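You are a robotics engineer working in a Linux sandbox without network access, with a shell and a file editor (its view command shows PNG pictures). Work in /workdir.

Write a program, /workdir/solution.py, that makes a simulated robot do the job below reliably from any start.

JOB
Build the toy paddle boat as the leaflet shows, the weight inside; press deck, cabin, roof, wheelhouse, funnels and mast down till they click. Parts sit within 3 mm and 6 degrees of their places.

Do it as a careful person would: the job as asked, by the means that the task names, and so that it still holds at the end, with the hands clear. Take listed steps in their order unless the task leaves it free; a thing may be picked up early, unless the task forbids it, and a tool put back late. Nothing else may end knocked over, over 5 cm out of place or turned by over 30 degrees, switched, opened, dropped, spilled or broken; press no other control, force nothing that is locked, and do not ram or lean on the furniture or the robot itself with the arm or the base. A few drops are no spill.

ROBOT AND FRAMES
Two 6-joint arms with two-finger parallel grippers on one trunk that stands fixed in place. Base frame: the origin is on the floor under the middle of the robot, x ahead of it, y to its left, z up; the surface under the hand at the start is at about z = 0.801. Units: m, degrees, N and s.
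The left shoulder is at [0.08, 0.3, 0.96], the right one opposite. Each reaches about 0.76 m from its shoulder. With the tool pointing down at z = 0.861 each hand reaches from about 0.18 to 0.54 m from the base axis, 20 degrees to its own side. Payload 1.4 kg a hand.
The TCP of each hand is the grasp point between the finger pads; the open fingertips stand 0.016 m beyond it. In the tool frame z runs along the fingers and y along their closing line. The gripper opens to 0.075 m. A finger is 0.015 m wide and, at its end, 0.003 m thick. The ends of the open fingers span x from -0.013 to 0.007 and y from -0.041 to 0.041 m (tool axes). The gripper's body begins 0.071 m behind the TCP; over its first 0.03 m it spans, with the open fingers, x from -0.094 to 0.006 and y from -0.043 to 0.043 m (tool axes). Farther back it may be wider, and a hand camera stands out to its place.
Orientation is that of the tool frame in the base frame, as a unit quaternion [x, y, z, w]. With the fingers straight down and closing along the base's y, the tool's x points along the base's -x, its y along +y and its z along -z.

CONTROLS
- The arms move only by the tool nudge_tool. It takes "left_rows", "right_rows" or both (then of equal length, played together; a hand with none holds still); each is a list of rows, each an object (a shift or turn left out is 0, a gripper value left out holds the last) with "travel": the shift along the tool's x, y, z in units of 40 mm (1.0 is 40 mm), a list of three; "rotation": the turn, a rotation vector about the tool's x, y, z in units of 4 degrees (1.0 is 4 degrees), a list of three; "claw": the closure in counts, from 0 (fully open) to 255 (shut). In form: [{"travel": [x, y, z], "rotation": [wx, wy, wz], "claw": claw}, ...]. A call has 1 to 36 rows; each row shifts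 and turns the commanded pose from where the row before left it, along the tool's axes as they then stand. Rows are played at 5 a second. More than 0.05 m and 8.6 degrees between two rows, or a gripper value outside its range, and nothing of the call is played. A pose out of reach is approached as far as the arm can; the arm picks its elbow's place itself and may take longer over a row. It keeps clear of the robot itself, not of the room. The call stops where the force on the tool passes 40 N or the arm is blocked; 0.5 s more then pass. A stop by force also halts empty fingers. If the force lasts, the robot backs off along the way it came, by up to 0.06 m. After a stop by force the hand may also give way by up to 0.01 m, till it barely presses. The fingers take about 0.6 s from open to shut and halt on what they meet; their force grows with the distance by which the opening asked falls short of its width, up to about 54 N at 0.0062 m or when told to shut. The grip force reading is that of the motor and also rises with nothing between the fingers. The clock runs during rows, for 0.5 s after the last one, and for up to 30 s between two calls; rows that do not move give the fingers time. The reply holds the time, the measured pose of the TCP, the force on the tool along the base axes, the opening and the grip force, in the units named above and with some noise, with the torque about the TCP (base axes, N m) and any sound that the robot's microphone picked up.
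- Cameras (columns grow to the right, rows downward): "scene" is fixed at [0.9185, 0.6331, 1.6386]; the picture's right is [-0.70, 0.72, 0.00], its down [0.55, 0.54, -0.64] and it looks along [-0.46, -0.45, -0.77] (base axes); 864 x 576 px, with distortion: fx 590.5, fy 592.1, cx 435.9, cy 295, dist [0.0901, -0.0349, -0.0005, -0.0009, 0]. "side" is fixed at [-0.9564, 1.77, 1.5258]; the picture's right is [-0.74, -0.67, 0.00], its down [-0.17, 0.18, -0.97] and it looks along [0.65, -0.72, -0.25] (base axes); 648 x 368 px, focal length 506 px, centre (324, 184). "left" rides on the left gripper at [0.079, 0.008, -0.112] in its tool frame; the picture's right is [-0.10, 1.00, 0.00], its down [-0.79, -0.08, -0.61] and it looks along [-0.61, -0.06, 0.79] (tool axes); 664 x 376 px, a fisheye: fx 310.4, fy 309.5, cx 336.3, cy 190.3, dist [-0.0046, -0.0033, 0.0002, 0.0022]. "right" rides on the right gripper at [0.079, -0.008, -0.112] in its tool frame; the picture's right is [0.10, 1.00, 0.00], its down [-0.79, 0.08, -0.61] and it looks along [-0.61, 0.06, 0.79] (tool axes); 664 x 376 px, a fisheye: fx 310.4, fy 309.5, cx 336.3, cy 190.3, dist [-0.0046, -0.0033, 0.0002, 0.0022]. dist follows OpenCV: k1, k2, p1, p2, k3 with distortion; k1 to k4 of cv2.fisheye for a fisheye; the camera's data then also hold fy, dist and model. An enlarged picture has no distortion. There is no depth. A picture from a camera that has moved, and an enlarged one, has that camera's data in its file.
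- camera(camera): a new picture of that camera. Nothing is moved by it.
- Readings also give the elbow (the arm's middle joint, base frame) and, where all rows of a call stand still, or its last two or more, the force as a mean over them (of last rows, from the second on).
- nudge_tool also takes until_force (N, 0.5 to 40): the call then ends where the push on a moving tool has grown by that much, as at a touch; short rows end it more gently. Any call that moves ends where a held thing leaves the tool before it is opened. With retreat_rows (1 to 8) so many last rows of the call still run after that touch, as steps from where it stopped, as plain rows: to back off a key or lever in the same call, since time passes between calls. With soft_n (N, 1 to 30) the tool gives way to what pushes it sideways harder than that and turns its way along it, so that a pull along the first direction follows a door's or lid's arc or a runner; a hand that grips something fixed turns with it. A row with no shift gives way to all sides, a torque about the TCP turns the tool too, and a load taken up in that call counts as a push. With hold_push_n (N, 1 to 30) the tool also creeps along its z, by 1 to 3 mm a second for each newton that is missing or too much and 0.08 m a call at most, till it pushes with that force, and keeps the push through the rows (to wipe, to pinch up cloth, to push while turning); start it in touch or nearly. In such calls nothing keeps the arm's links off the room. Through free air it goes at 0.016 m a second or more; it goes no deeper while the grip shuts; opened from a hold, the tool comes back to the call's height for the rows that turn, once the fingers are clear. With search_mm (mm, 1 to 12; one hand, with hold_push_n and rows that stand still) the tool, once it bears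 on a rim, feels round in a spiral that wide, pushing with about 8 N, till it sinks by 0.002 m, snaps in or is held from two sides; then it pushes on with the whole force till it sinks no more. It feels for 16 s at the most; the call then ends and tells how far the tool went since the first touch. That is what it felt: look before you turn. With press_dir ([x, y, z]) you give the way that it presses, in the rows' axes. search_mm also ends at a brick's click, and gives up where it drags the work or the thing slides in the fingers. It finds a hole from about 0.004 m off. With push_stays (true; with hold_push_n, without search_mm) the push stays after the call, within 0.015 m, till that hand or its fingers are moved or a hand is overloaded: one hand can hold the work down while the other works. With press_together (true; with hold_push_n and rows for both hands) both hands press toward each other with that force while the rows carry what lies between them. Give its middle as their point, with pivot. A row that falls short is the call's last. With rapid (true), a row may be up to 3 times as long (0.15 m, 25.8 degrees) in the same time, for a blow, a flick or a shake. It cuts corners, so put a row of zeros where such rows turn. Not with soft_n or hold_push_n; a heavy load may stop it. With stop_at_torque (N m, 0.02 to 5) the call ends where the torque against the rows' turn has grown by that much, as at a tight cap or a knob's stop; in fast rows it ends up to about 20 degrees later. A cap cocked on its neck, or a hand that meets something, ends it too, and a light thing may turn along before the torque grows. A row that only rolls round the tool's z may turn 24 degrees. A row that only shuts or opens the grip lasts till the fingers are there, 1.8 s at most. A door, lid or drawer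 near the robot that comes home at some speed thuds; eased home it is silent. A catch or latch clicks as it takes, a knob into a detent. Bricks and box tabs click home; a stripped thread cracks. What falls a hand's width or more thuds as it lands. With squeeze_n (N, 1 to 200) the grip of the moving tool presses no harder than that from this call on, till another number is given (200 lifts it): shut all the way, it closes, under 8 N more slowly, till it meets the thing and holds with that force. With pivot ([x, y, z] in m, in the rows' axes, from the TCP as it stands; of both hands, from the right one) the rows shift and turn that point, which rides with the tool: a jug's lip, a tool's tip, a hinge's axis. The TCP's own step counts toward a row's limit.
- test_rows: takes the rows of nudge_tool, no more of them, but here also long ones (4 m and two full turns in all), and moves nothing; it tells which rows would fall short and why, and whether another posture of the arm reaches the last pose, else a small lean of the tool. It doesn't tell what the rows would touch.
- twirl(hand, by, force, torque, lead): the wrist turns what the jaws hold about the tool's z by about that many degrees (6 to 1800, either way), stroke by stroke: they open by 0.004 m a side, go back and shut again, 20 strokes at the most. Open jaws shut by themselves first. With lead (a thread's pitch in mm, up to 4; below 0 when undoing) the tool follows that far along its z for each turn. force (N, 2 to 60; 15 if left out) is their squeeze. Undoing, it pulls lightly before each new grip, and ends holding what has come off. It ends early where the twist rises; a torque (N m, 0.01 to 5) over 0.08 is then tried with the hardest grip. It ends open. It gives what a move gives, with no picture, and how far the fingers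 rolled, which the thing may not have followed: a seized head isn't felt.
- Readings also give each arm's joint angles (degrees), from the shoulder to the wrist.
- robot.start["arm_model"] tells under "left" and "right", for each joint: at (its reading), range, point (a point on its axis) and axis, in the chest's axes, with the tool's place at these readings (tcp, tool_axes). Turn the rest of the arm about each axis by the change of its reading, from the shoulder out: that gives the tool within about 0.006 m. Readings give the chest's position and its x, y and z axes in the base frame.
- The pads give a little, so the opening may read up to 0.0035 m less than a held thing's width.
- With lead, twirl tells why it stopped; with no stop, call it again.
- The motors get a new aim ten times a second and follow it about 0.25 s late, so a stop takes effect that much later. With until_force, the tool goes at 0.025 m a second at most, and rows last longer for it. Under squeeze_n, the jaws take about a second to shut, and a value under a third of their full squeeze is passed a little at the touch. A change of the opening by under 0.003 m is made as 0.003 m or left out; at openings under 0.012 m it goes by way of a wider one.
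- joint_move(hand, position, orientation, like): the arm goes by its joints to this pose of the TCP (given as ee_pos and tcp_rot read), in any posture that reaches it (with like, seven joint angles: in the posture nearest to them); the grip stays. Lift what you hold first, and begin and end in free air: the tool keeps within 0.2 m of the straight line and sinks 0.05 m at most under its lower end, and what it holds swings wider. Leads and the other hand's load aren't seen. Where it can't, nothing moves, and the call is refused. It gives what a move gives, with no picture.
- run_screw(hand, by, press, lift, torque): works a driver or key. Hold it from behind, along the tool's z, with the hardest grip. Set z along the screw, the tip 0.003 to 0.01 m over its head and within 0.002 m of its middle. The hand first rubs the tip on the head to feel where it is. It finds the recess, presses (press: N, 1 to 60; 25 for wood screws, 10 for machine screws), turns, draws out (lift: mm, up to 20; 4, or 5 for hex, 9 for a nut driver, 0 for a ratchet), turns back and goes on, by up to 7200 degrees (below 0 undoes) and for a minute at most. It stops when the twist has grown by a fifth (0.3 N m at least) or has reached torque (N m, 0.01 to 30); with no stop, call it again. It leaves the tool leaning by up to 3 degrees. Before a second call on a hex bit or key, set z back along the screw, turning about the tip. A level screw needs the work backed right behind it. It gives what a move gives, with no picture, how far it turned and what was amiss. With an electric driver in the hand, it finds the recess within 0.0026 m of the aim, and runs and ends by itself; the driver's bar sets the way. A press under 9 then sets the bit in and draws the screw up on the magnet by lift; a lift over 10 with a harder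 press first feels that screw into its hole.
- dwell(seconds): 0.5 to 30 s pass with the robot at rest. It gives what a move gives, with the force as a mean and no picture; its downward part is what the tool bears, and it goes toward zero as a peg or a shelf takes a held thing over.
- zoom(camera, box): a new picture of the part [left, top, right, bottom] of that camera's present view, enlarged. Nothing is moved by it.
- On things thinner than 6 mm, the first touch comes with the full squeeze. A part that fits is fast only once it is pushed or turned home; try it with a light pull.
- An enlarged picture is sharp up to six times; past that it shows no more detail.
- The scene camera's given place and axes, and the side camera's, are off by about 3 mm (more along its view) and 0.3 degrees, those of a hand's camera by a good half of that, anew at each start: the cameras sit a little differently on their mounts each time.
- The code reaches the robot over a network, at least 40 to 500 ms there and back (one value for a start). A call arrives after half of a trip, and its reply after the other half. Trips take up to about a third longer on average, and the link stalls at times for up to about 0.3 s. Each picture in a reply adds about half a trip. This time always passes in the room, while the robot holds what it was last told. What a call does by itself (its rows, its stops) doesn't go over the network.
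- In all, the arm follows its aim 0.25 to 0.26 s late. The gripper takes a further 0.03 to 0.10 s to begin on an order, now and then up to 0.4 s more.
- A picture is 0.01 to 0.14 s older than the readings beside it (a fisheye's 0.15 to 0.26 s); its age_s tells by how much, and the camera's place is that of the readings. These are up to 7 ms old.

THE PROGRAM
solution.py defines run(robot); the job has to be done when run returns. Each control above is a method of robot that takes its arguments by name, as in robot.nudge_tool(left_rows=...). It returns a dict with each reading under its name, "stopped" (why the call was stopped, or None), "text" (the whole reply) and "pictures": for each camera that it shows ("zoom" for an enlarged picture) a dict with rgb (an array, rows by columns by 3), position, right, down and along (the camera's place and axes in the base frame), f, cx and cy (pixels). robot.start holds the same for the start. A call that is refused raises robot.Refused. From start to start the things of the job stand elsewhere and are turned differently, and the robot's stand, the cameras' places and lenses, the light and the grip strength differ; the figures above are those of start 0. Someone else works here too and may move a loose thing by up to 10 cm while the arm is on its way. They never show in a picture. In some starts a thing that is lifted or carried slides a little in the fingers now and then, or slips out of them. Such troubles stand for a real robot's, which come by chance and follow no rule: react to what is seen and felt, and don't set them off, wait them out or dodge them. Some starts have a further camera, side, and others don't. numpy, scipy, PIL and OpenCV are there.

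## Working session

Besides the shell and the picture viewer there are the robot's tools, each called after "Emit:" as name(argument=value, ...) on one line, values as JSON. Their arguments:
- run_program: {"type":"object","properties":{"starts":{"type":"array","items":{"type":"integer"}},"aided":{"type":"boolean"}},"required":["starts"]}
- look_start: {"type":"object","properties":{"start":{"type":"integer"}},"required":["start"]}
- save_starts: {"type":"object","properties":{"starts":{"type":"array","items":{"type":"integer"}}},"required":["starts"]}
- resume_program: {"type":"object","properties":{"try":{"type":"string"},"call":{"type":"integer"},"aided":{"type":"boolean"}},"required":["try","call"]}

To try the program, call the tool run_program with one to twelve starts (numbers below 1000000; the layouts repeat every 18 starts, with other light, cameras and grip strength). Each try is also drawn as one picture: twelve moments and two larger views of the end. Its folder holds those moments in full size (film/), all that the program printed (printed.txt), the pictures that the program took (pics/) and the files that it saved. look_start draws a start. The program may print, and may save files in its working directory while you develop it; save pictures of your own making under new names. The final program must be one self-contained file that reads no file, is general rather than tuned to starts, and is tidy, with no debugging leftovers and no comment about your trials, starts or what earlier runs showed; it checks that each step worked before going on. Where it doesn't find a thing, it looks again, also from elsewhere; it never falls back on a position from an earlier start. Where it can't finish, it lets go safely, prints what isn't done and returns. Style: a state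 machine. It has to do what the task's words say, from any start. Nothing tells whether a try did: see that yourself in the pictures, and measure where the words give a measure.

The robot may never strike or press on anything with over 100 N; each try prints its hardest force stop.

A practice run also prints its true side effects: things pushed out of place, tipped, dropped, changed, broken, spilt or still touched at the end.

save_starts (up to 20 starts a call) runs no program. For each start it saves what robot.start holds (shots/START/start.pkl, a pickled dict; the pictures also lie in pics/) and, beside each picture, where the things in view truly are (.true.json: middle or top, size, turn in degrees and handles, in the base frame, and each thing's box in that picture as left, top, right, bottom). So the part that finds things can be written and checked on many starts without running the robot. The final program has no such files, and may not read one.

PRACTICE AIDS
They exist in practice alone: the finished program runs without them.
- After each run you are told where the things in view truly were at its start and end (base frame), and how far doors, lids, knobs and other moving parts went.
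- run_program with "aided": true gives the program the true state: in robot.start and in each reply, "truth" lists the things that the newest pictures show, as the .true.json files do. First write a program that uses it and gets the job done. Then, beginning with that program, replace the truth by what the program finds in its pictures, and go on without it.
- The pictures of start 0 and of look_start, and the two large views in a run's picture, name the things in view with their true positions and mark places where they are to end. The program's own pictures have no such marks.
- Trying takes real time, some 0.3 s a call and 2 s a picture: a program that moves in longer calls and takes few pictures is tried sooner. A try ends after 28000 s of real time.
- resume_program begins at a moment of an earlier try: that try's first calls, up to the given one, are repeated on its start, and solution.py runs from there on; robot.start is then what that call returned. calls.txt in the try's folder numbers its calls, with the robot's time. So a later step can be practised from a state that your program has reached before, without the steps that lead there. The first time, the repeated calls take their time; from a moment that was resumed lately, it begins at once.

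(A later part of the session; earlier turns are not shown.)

```bash
cd /workdir && cat src/l_plan.py dev/ed.py dev/draw.py dev/truth.py dev/t15.py; ls dev data runs
```

```text
from k_world import *  # build: drop


# ----------------------------------------------------------------------------
# Planning: free room, routes, viewpoints and grips
# ----------------------------------------------------------------------------

TRUNK_FRONT = 0.135


def hand_corners(width):
    """The hand's outermost points in tool axes."""
    fingers = [shape.corners + way * Y * width / 2 + Z * MM for way, shape in FINGER_SHAPES.items()]
    return np.vstack([*fingers, PALM_SHAPE.corners])


class Room:
    """What is in an arm's way at the moment, but for the part that it is after."""

    def __init__(self, world, arm, but=None):
        self.arm, self.backdrop, self.to_board = arm, world.backdrop.shape, inverse(world.board.pose)
        bodies = [world.fittings] + [part for part in world.known if part not in (but, arm.held)]
        self.skins = [(body.centre, body.shape.radius, apply(body.pose, body.shape.skin)) for body in bodies]
        self.other_balls = world.other(arm).balls(world.other(arm).q)

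    def points_near(self, middle, radius):
        near = [skin for centre, size, skin in self.skins if length(centre - middle) < radius + size + FAR]
        return np.vstack([np.zeros((0, 3)), *near])

    def height(self, points):
        """How far the lowest of the points is above the board or the counter."""
        points = apply(self.to_board, points)
        return (points[..., 2] - ground_height(points * 0.97)).min(-1)

    def hand_gap(self, tool, width):
        """How far the hand is from the parts and from what stands behind the board."""
        points = apply(inverse(tool), self.points_near(apply(tool, (0, 0, -0.08)), 0.12))
        gaps = [shape.gap(points - way * Y * width / 2) for way, shape in FINGER_SHAPES.items()]
        behind = self.backdrop.gap(apply(self.to_board @ tool, np.vstack([hand_corners(width), PALM_SHAPE.edge_points])))
        return min(*gaps, PALM_SHAPE.gap(points) - 2 * MM, behind)

    def arm_gap(self, q, with_other=True):
        """For each posture, how far the arm is from the trunk, from itself, from the counter and from the other arm."""
        balls, count = self.arm.balls(q), len(HAND_BALLS)

        def apart(these, radii, those, their_radii):
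            distances = np.linalg.norm(these[..., :, None, :] - those[..., None, :, :], axis=-1)
            return (distances - radii[:, None] - their_radii).min((-1, -2))

        hand, radii = balls[..., :count, :], BALL_RADII[:count]
        gaps = [(hand[..., 0] - radii).min(-1) - TRUNK_FRONT, apart(hand, radii, balls[..., -4:, :], BALL_RADII[-4:]),
                self.height(balls[..., count:-4, :]) - 0.05]
        if with_other:
            gaps.append(apart(balls, BALL_RADII, self.other_balls, BALL_RADII))
        return np.min(gaps, 0)

    def gap(self, q):
        """How far the arm, and what it holds, is from everything in one posture."""
        arm, tool = self.arm, self.arm.tool(q)
        gaps = [self.arm_gap(q), self.hand_gap(tool, arm.width), self.height(apply(tool, hand_corners(arm.width)))]
        if arm.held:
            shape, where = arm.held.shape, tool @ arm.held.local
            corners, near = apply(where, shape.corners), self.points_near(apply(where, shape.centre), shape.radius)
            gaps += [shape.gap(apply(inverse(where), near)), self.height(corners), self.backdrop.gap(apply(self.to_board, corners))]
        return min(gaps)


def straight(start, goal, pitch=0.015):
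    """Poses along the straight way, without the start."""
    step = difference(goal, start)
    count = 1 + int(max(length(step[:3]), 0.15 * length(step[3:])) / pitch)
    return nudged(start, step * np.arange(1, count + 1)[:, None] / count)


def route(room, goal):
    """The lowest free way to the goal's joints, and by how much it comes too close to something, if it does."""
    arm = room.arm
    first, last = arm.tool(arm.q), arm.tool(goal)
    along = np.linspace(0, 1, 2 + int(max(abs(goal - arm.q).max() / (7 * DEG), length(last[:3, 3] - first[:3, 3]) / 0.02)))[:, None]
    swing = arm.tool(arm.q + along * (goal - arm.q))
    line = pose(swing[:, :3, :3], first[:3, 3] + along * (last[:3, 3] - first[:3, 3]))
    ends, best = [(first[:3, 3], room.gap(arm.q)), (last[:3, 3], room.gap(goal))], (None, math.inf)
    for rise, across in itertools.product((0, 0.03, 0.06, 0.09, 0.13, 0.18, 0.25), (line, swing)):
        across = across.copy()
        across[:, 2, 3] = np.maximum(across[:, 2, 3], min(first[2, 3], last[2, 3]) + rise)
        way = arm.nearest_joints(np.concatenate([straight(first, across[0]), across[1:], straight(across[-1], last)]))
        tools, shortfall = arm.tool(way), 0
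        for k in RANDOM.permutation(len(way)):
            wanted = min(15 * MM, *[gap - 2 * MM + 0.15 * length(tools[k, :3, 3] - end) for end, gap in ends])
            shortfall = max(shortfall, wanted - room.gap(way[k]))
            if shortfall > best[1]:
                break
        best = min(best, (way, shortfall), key=lambda choice: choice[1])
        if not shortfall:
            break
    return best


def viewpoints(room, point, distances, elevations):
    """Postures in which the hand's camera looks at the point past its fingers, and the camera's place in each."""
    arm, sight = room.arm, turn(-Y * 16 * DEG) @ Z
    azimuth, elevation, roll, distance = grid(np.arange(-135, 136, 15), elevations, (-25, 0, 25), distances).reshape(-1, 4).T
    rotations = (axis_turns(2, azimuth * DEG) @ axis_turns(1, (elevation - 74) * DEG) @ FINGERS_DOWN
                 @ turn(sight * roll[:, None] * DEG))
    eyes = point - distance[:, None] * (rotations @ sight)
    q, reach = arm.joints(pose(rotations, eyes - rotations @ arm.camera.local[:3, 3]))
    free = (reach > 3 * DEG) & (room.arm_gap(q) > 0.03)
    return q[free], eyes[free]


def first_free(room, postures, costs):
    """The cheapest of the postures in which the hand is well clear of everything, or None."""
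    return next((postures[k] for k in np.argsort(costs)[:60] if room.gap(postures[k]) > 0.02), None)


@dataclass
class Grip:
    """The tool's pose in a part's frame, and the opening with which the hand comes and goes."""
    tool: np.ndarray
    width: float
    opening: float
    cost: float


@cache
def grips_of(kind):
    """Every way of holding a part of this kind in which the hand touches it with the pads alone."""
    grips = []
    for hold, angle, way, depth in itertools.product(kind.holds, range(0, 360, 15), (1, -1), (2, 7, 11)):
        closing = way * hold.closing
        along = turn(hold.closing * angle * DEG) @ (X if hold.closing[2] else Z)
        tool = pose(np.c_[np.cross(closing, along), closing, along], np.array(hold.point) * MM)
        tool = tool @ pose(position=np.array([(15 - depth) / 4, 0, -depth]) * MM)
        width, opening = hold.width * MM, min((hold.width + 16) * MM, OPEN)
        twins = kind.turns @ tool
        if any(abs(twins - grip.tool).max((1, 2)).min() < 1e-5 for grip in grips):
            continue
        skin = apply(inverse(tool), kind.shape.skin)
        gaps = [shape.gap(skin - side * Y * half) for side, shape in FINGER_SHAPES.items() for half in (width / 2 + 2 * MM, opening / 2)]
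        if min(gaps) > MM and PALM_SHAPE.gap(skin) > 6 * MM:
            grips.append(Grip(tool, width, opening, hold.cost + (depth / 15) ** 2))
    return grips


@dataclass
class Transfer:
    """One carry: the tool's pose as it takes the part and as it leaves it, and where the part then is."""
    arm: Arm
    grip: Grip
    taking: np.ndarray
    leaving: np.ndarray
    place: np.ndarray
    to_seat: bool


def free_places(world, part):
    """Poses in which the part can be put down on the board to be taken anew."""
    spots = apply(world.board.pose, grid(np.arange(-0.075, 0.06, 0.02), np.arange(-0.36, 0.37, 0.02), [0]).reshape(-1, 3))
    taken = Room(world, world.arms[0], part).points_near(world.board.pose[:3, 3], 1)[::5]
    edge = (BOARD_HALF * MM - abs(apply(inverse(world.board.pose), spots)[:, :2])).min(1)
    free = np.minimum([np.linalg.norm((taken - spot)[:, :2], axis=1).min() for spot in spots], edge + 0.01) - part.shape.radius
    merit, places = np.where(free > 0.005, np.minimum(free, 0.04) - 0.2 * spots[:, 0], -1), []
    for _ in range(12):
        if merit.max() == -1:
            break
        spot = spots[merit.argmax()]
        merit[np.linalg.norm(spots - spot, axis=1) < 0.07] = -1
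        for rest in part.kind.rests:
            if rest[2, 2] > -0.9:
                yaws = [0] if part.kind.is_round and rest[2, 2] > 0.9 else range(0, 360, 30)
                places += [pose(turn(Z * yaw * DEG), spot) @ rest for yaw in yaws]
    return places


class GripPlanner:
    """Finds the cheapest chain of carries from where a part lies to its seat. Clearances are checked only as needed."""

    REGRIP = 4.0

    def __init__(self, world, part, shunned):
        self.world, self.part, self.shunned = world, part, shunned
        self.rooms, self.grips = [Room(world, arm, part) for arm in world.arms], grips_of(part.kind)
        self.tools = part.kind.turns @ np.array([grip.tool for grip in self.grips])[:, None]
        self.corners = apply(self.tools, np.array([hand_corners(grip.opening) for grip in self.grips])[:, None])
        self.places = [part.pose, shifted(part.support.pose @ part.seat, Z * part.kind.drop)]
        self.costs, self.checked = [self.reach_costs(place) for place in self.places], set()

    def reach_costs(self, place):
        """By arm, grip and turn of the part: how awkward it is to hold the part so in this place."""
        tools = place @ self.tools
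        heights = (self.corners @ place[2, :3]).min(-1) + place[2, 3] - self.world.board.pose[2, 3]
        above = heights > min(0, ground_height(apply(self.rooms[0].to_board, place[:3, 3]) * 1.1)) + 0.5 * MM
        costs = np.full((2, *above.shape), np.inf)
        for cost, arm in zip(costs, self.world.arms):
            reach = arm.joints(tools[above])[1] / DEG
            lean = np.arccos(np.clip(-tools[above][:, 2, 2], -1, 1))
            cost[above] = np.where(reach > 1, 2.5 * np.maximum(1 - reach / 15, 0) ** 2 + 0.8 * lean**2, np.inf)
        return costs

    def crowding(self, place, side, grip, turned):
        """The cost of holding the part so for how close the hand comes to other things."""
        room, tool, grip = self.rooms[side], self.places[place] @ self.tools[grip, turned], self.grips[grip]
        above = shifted(tool, Z * (self.part.kind.depth + 4 * MM))
        q, reach = room.arm.joints(np.array([tool, above]))
        if reach.min() < 0 or room.arm_gap(q, False).min() < 0.01 or room.height(apply(tool, hand_corners(grip.opening))) < 0.5 * MM:
            return np.inf
        gap = min(room.hand_gap(tool, grip.opening), room.hand_gap(tool, grip.width),
                  room.hand_gap(shifted(tool, -0.04 * tool[:3, 2]), grip.opening))
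        failures = sum(length(difference(tool, other) / spread(12, 12)) < 1 for other in self.shunned)
        return np.inf if gap < 0 else 2.5 * max(1 - gap / (7 * MM), 0) ** 2 + 1.5 * failures

    def cheapest_chain(self):
        """Its cost and its holds, as (place, side, grip, turn), two a carry."""
        costs = np.array(self.costs)
        links = costs.min(3).reshape(len(costs), -1)
        fixed = np.tile([grip.cost + self.REGRIP for grip in self.grips], 2)
        total, came_from = np.r_[0, np.full(len(costs) - 1, np.inf)], {}
        for _ in range(4):
            taken = total[:, None] + links
            left = taken.min(0) + fixed + links
            for place in np.flatnonzero(left.min(1) < total):
                total[place], hold = left[place].min(), left[place].argmin()
                came_from[place] = taken[:, hold].argmin(), *divmod(hold, len(self.grips))
        chain, place = [], 1
        while place in came_from:
            before, side, grip = came_from[place]
            chain = [(end, side, grip, costs[end, side, grip].argmin()) for end in (before, place)] + chain
            place = before
        return total[1], chain

    def search(self):
        while True:
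            cost, chain = self.cheapest_chain()
            fresh = [hold for hold in chain if hold not in self.checked]
            if not fresh:
                return cost, chain
            for place, *choice in fresh:
                self.costs[place][tuple(choice)] += self.crowding(place, *choice)
            self.checked.update(fresh)

    def first_transfer(self):
        cost, chain = self.search()
        if cost > 2 * self.REGRIP + 1:
            self.places += free_places(self.world, self.part)
            self.costs += [self.reach_costs(place) for place in self.places[2:]]
            cost, chain = self.search()
        self.result = cost, chain  # build: drop
        if not chain:
            return None
        (_, side, grip, taken), (place, _, _, left) = chain[:2]
        return Transfer(self.world.arms[side], self.grips[grip], self.places[0] @ self.tools[grip, taken],
                        self.places[place] @ self.tools[grip, left], self.places[place], place == 1)
def sub(p,*pairs):
    p=p if p.startswith('/') else '/workdir/src/'+p; s=open(p).read()
    for a,b in zip(pairs[::2],pairs[1::2]):
        if a not in s: print('NOT FOUND',p,a[:70])
        s=s.replace(a,b)
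    open(p,'w').write(s)
def between(p,a,b,new):
    p=p if p.startswith('/') else '/workdir/src/'+p; s=open(p).read(); i=s.index(a); j=s.index(b,i) if b else len(s)
    open(p,'w').write(s[:i]+new+s[j:])
import sys; sys.path.insert(0,'/workdir/src')
from g_fit import *
def draw(view,edges,scale=2,crop=True,size=None):
    im=cv2.resize(view.rgb[:,:,::-1],None,fx=scale,fy=scale,interpolation=cv2.INTER_CUBIC).copy()
    P=[]
    for o in edges:
        if o.view is not view: continue
        px=o.place()[0]; P.append(px)
        for p,a in zip(px,o.agreement()):
            cv2.circle(im,tuple((((p+.5)*scale-.5)*16).astype(int)),18,(0,255,0) if a>.5 else (255,255,0) if a>.2 else (255,0,255),-1,cv2.LINE_AA,4)
    if crop and P:
        P=np.vstack(P)*scale; lo=np.maximum(P.min(0)-20,0).astype(int); hi=(P.max(0)+20).astype(int)
        im=im[lo[1]:hi[1],lo[0]:hi[0]]
    if size:
        k=min(size[0]/im.shape[1],size[1]/im.shape[0]); im=cv2.resize(im,None,fx=k,fy=k,interpolation=cv2.INTER_AREA if k<1 else cv2.INTER_CUBIC)
    return im
import numpy as np, math
KEY={'boat hull':'hull','metal weight':'weight','paddle wheel':'paddle wheel','green flag':'flag','life ring':'life ring','boat deck':'deck','boat cabin':'cabin','cabin roof':'roof','boat wheelhouse':'wheelhouse','orange funnel':'funnel','boat mast':'mast'}
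def align(A,B):
    a,b=A-A.mean(0),B-B.mean(0); t=math.atan2((a[:,0]*b[:,1]-a[:,1]*b[:,0]).sum(),(a[:,:2]*b[:,:2]).sum()); R=np.array([[math.cos(t),-math.sin(t),0],[math.sin(t),math.cos(t),0],[0,0,1]])
    return R,B.mean(0)-R@A.mean(0),t
def compare(parts,truth):
    T=[min((t for t in truth if KEY.get(t['name'])==p.kind.name),key=lambda t:np.linalg.norm(t['centre']-p.centre),default=None) for p in parts]
    parts,T=zip(*[(p,t) for p,t in zip(parts,T) if t])
    A=np.array([p.centre for p in parts]); B=np.array([t['centre'] for t in T]); ok=np.linalg.norm(A-B-np.median(A-B,0),axis=1)<.02
    R,d,yaw=align(A[ok],B[ok]); out={}
    for p,t in zip(parts,T):
        per=360/p.kind.folds; y=(math.degrees(math.atan2(p.pose[1,0],p.pose[0,0])+yaw)-t['yaw']+per/2)%per-per/2
        tilt=math.degrees(math.acos(np.clip(p.pose[2,2],-1,1)))
        out[p]=(np.linalg.norm(R@p.centre+d-t['centre'])*1000,0 if p.kind.is_round or t['tilt']>50 else y,0 if p.kind.name=='paddle wheel' else tilt-t['tilt'])
    return out
# plan the whole job on the fitted layouts
from old import *
from l_plan import *
F=pickle.load(open('/workdir/data/fits.pkl','rb'))
def layout(s):
    w=World(pickle.load(open(f'/workdir/shots/{s}/start.pkl','rb'))); P=list(F[s]['parts'])
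    w.board.local=[p for p in P if p['k']=='board'][0]['pose']
    for part in w.parts:
        k=[i for i,p in enumerate(P) if p['k']==part.kind.name.split()[-1]]
        if not k: continue
        T=P.pop(k[0])['pose']
        if part.kind is WHEEL: T=T@pose(turn(X*90*DEG),(0,0,.022))
        if part.kind is WEIGHT and s==17 or part.kind is FLAG and s==10: T=shifted(T,Z*.001)@part.kind.rests[1]
        part.put(T,w.board)
    return w
if __name__=='__main__':
  print({k.name:len(grips_of(k)) for k in EASIEST_FIRST})
  for s in map(int,sys.argv[1:]):
    w=layout(s); line=''; t0=time.time()
    for part in w.parts[1:]:
        if part.parent:
            g=GripPlanner(w,part,[]); t=g.first_transfer(); c,ch=g.result
            line+=' %s %.1f:'%(part.kind.name.split()[-1][:6],c-4*len(ch)/2)+'+'.join('LR'[a[1]]+'w%.0f/%.0f>%.0f'%(g.grips[a[2]].width/MM,*[math.degrees(math.acos(min(1,-(g.places[x[0]]@g.tools[x[2],x[3]])[2,2]))) for x in (a,b)]) for a,b in zip(ch[::2],ch[1::2]))
        part.local,part.parent=part.seat,part.support
    print(s,line,'%.0fs'%(time.time()-t0),flush=True)
data:
cal3.pkl
cal5.pkl
cal7.pkl
fits.pkl
surv0.pkl
surv1.pkl
surv10.pkl
surv11.pkl
surv12.pkl
surv16.pkl
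surv17.pkl
surv2.pkl
surv3.pkl
surv4.pkl
surv5.pkl
surv6.pkl
surv7.pkl
surv8.pkl
surv9.pkl

dev:
__pycache__
draw.py
ed.py
exp.py
mont.py
old.py
t1.py
t13.py
t14.py
t15.py
t16.py
truth.py
tune.py

runs:
002_start4
003_start4
004_start4
005_start0
005_start1
005_start2
006_start10
006_start11
006_start12
006_start16
006_start17
006_start3
006_start4
006_start5
006_start6
006_start7
006_start8
006_start9
007_start3
007_start5
007_start7
008_start3
008_start5
008_start7
008_start9
009_start21
009_start3
```

View /workdir/start0/pics/000_scene.png

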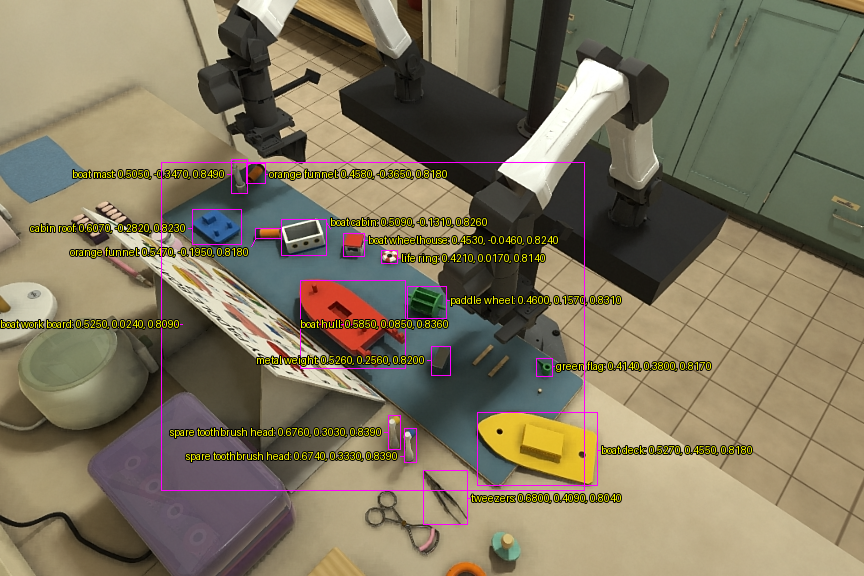

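```bash
cd /workdir && ls . shots shots/0 shots/0/pics /tmp/*.png 2>/dev/null | head -120; cat dev/exp.py dev/t16.py dev/mont.py dev/old.py
```

```text
.:
data
dev
old
pics
runs
shots
solution.py
src
start0
v

shots:
0
1
10
11
12
13
14
15
16
17
2
3
4
5
6
7
8
9

shots/0:
pics
start.pkl

shots/0/pics:
000_left.json
000_left.png
000_left.true.json
000_right.json
000_right.png
000_right.true.json
000_scene.json
000_scene.png
000_scene.true.json
000_side.json
000_side.png
000_side.true.json
"""helpers for early experiments"""
import sys; sys.path.insert(0,'/workdir/src')
from b_kinematics import *
import pickle,time
np.set_printoptions(precision=2,suppress=True,linewidth=170)
def rpose(r,h): return pose(Rotation.from_quat(r[h+'_tcp_rot']).as_matrix(),r[h+'_ee_pos'])
class Bot:
    def __init__(s,robot): s.r=robot; s.last=robot.start; s.log=[]; s.cams=robot.start['pictures']
    def T(s,h): return rpose(s.last,h)
    def rows(s,h,goal,joint=True,step=0.045):
        T=s.T(h)
        qa,_=solve_joints(h,T); qb,room=solve_joints(h,goal)
        if room<0: print('UNREACH',h,goal[:3,3],np.degrees(qb))
        n=1
        while True:
            if joint: P=list(forward(h,qa+(qb-qa)*np.linspace(0,1,n+1)[:,None])[0])
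            else: d=difference(goal,T); P=[nudged(T,d*u) for u in np.linspace(0,1,n+1)]
            rows=[]
            for a,b in zip(P,P[1:]):
                d=inverse(a)@b; rows.append({'travel':list(d[:3,3]/.04),'rotation':list(turn_vector(d[:3,:3])/DEG/4)})
            if max(length(r['travel']) for r in rows)<step/.04 and max(length(r['rotation']) for r in rows)<2.1: return rows
            n+=1
    def go(s,joint=True,step=0.045,kw={},**goals):
        R={h:s.rows(h,g,joint,step) for h,g in goals.items()}
        n=max(map(len,R.values()))
        for h in R: R[h]+=[{}]*(n-len(R[h]))
        for i in range(0,n,36):
            s.last=s.r.nudge_tool(**{h+'_rows':R[h][i:i+36] for h in R},**kw)
            if s.last['stopped']: print('STOP',s.last['stopped']); break
        return s.last
    def nudge(s,h,rows,**kw):
        s.last=s.r.nudge_tool(**{h+'_rows':rows},**kw); return s.last
    def wait(s,t=0.5): s.last=s.r.dwell(seconds=t)
    def zoom(s,cam,box,tag=''):
        r=s.r.zoom(camera=cam,box=[int(round(b)) for b in box]); p=dict(r['pictures']['zoom'])
        p['png']=cv2.imencode('.png',p.pop('rgb'))[1]
        s.log.append(dict(cam=cam,tag=tag,pic=p,box=box,read={k:v for k,v in s.last.items() if k not in('pictures','truth','text','arm_model')},truth=r.get('truth')))
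    def scene_px(s,P):
        c=s.cams['scene']; d=(np.array(P)-c['position'])@np.array([c['right'],c['down'],c['along']]).T
        u=d[...,:2]/d[...,2:]; r2=(u**2).sum(-1,keepdims=True)
        return u*(1+c['dist'][0]*r2+c['dist'][1]*r2**2)*c['f']+[c['cx'],c['cy']], d[...,2]
    def scene_at(s,P,rad,tag=''):
        u,z=s.scene_px(P); h=max(rad/z*s.cams['scene']['f'],48); w=h*1.5
        u=np.clip(u,[w,h],[864-w,576-h])
        s.zoom('scene',[u[0]-w,u[1]-h,u[0]+w,u[1]+h],tag)
    def save(s,name='log.pkl'): pickle.dump(s.log,open(name,'wb'))
def down(h,p,tilt=0,roll=0):
    d=np.array(p)-arm_base(h); yaw=math.atan2(d[1],d[0])
    return pose(turn(Z*yaw)@turn(-Y*tilt*DEG)@turn(Z*roll*DEG)@FINGERS_DOWN,p)
def load(f):
    L=pickle.load(open(f,'rb'))
    for e in L: e['pic']['rgb']=cv2.imdecode(e['pic']['png'],1)
    return L
from t15 import *
def top(w,mark=None,k=.75):
    im=np.full((int(400*k),int(1060*k),3),200,np.uint8); tb=inverse(w.board.pose)
    C=[(0,0,255),(0,128,255),(0,220,220),(0,180,0),(255,80,0),(255,255,255),(120,0,90),(60,60,60),(150,140,60),(0,0,0),(120,170,200),(170,170,170)]
    px=lambda P:(np.c_[530-P[:,1]/MM,250-P[:,0]/MM]*k).astype(np.int32)
    for b in [w.backdrop,w.board,w.fittings]+w.known:
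        for p in b.shape.pieces:
            h=cv2.convexHull(px(apply(tb@b.pose,p))); cv2.fillConvexPoly(im,h,C[b.shape.paints[0]]); cv2.polylines(im,[h],1,(0,0,0))
    return im
if __name__=='__main__':
  ims=[]
  for s in map(int,sys.argv[1:]):
    w=layout(s); im=top(w); cv2.putText(im,'%d %s'%(s,w.board.pose[:2,3]),(5,20),0,.6,(0,0,0)); ims.append(im)
    for part in w.parts[1:]:
        if part.parent:
            g=GripPlanner(w,part,[]); t=g.first_transfer()
            if t is None:
                out=''
                for p in (0,1):
                    c=g.reach_costs(g.places[p])
                    for side in (0,1):
                        I=np.argwhere(np.isfinite(c[side])); ok=[g.grips[i[0]].width for i in I[::1+len(I)//300] if g.crowding(p,side,*i)<np.inf]
                        out+=' %s%s %d>%d %s'%(['start','goal'][p],'LR'[side],len(I),len(ok),sorted(set(round(x/MM) for x in ok)))
                print(s,part.kind.name,part.centre,len(g.places),out)
        part.local,part.parent=part.seat,part.support
  mont(ims,'/workdir/v/a.png',2)
import sys, cv2, numpy as np
def mont(files, out, cols=2, scale=1.0):
    ims=[cv2.imread(f) if isinstance(f,str) else f for f in files]
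    ims=[cv2.resize(i,None,fx=scale,fy=scale,interpolation=cv2.INTER_AREA if scale<1 else cv2.INTER_CUBIC) for i in ims]
    h=max(i.shape[0] for i in ims); w=max(i.shape[1] for i in ims)
    rows=(len(ims)+cols-1)//cols
    M=np.zeros((rows*h,cols*w,3),np.uint8)
    for k,i in enumerate(ims):
        M[k//cols*h:k//cols*h+i.shape[0],k%cols*w:k%cols*w+i.shape[1]]=i
    cv2.imwrite(out,M)
if __name__=='__main__':
    mont(sys.argv[4:],sys.argv[1],int(sys.argv[2]),float(sys.argv[3]))
"""the early survey logs with the present classes"""
import os; os.environ['OPENBLAS_NUM_THREADS']='1'
from t1 import *
from draw import *
from j_arm import *
STARTS=[0,1,2,3,4,5,6,7,8,9,10,11,12,16,17]
def survey(s):
    return pickle.load(open(f'/workdir/shots/{s}/start.pkl','rb')),[e for e in load(glob.glob(f'/workdir/runs/00[56]_start{s}/log.pkl')[0]) if e['tag']=='survey']
```

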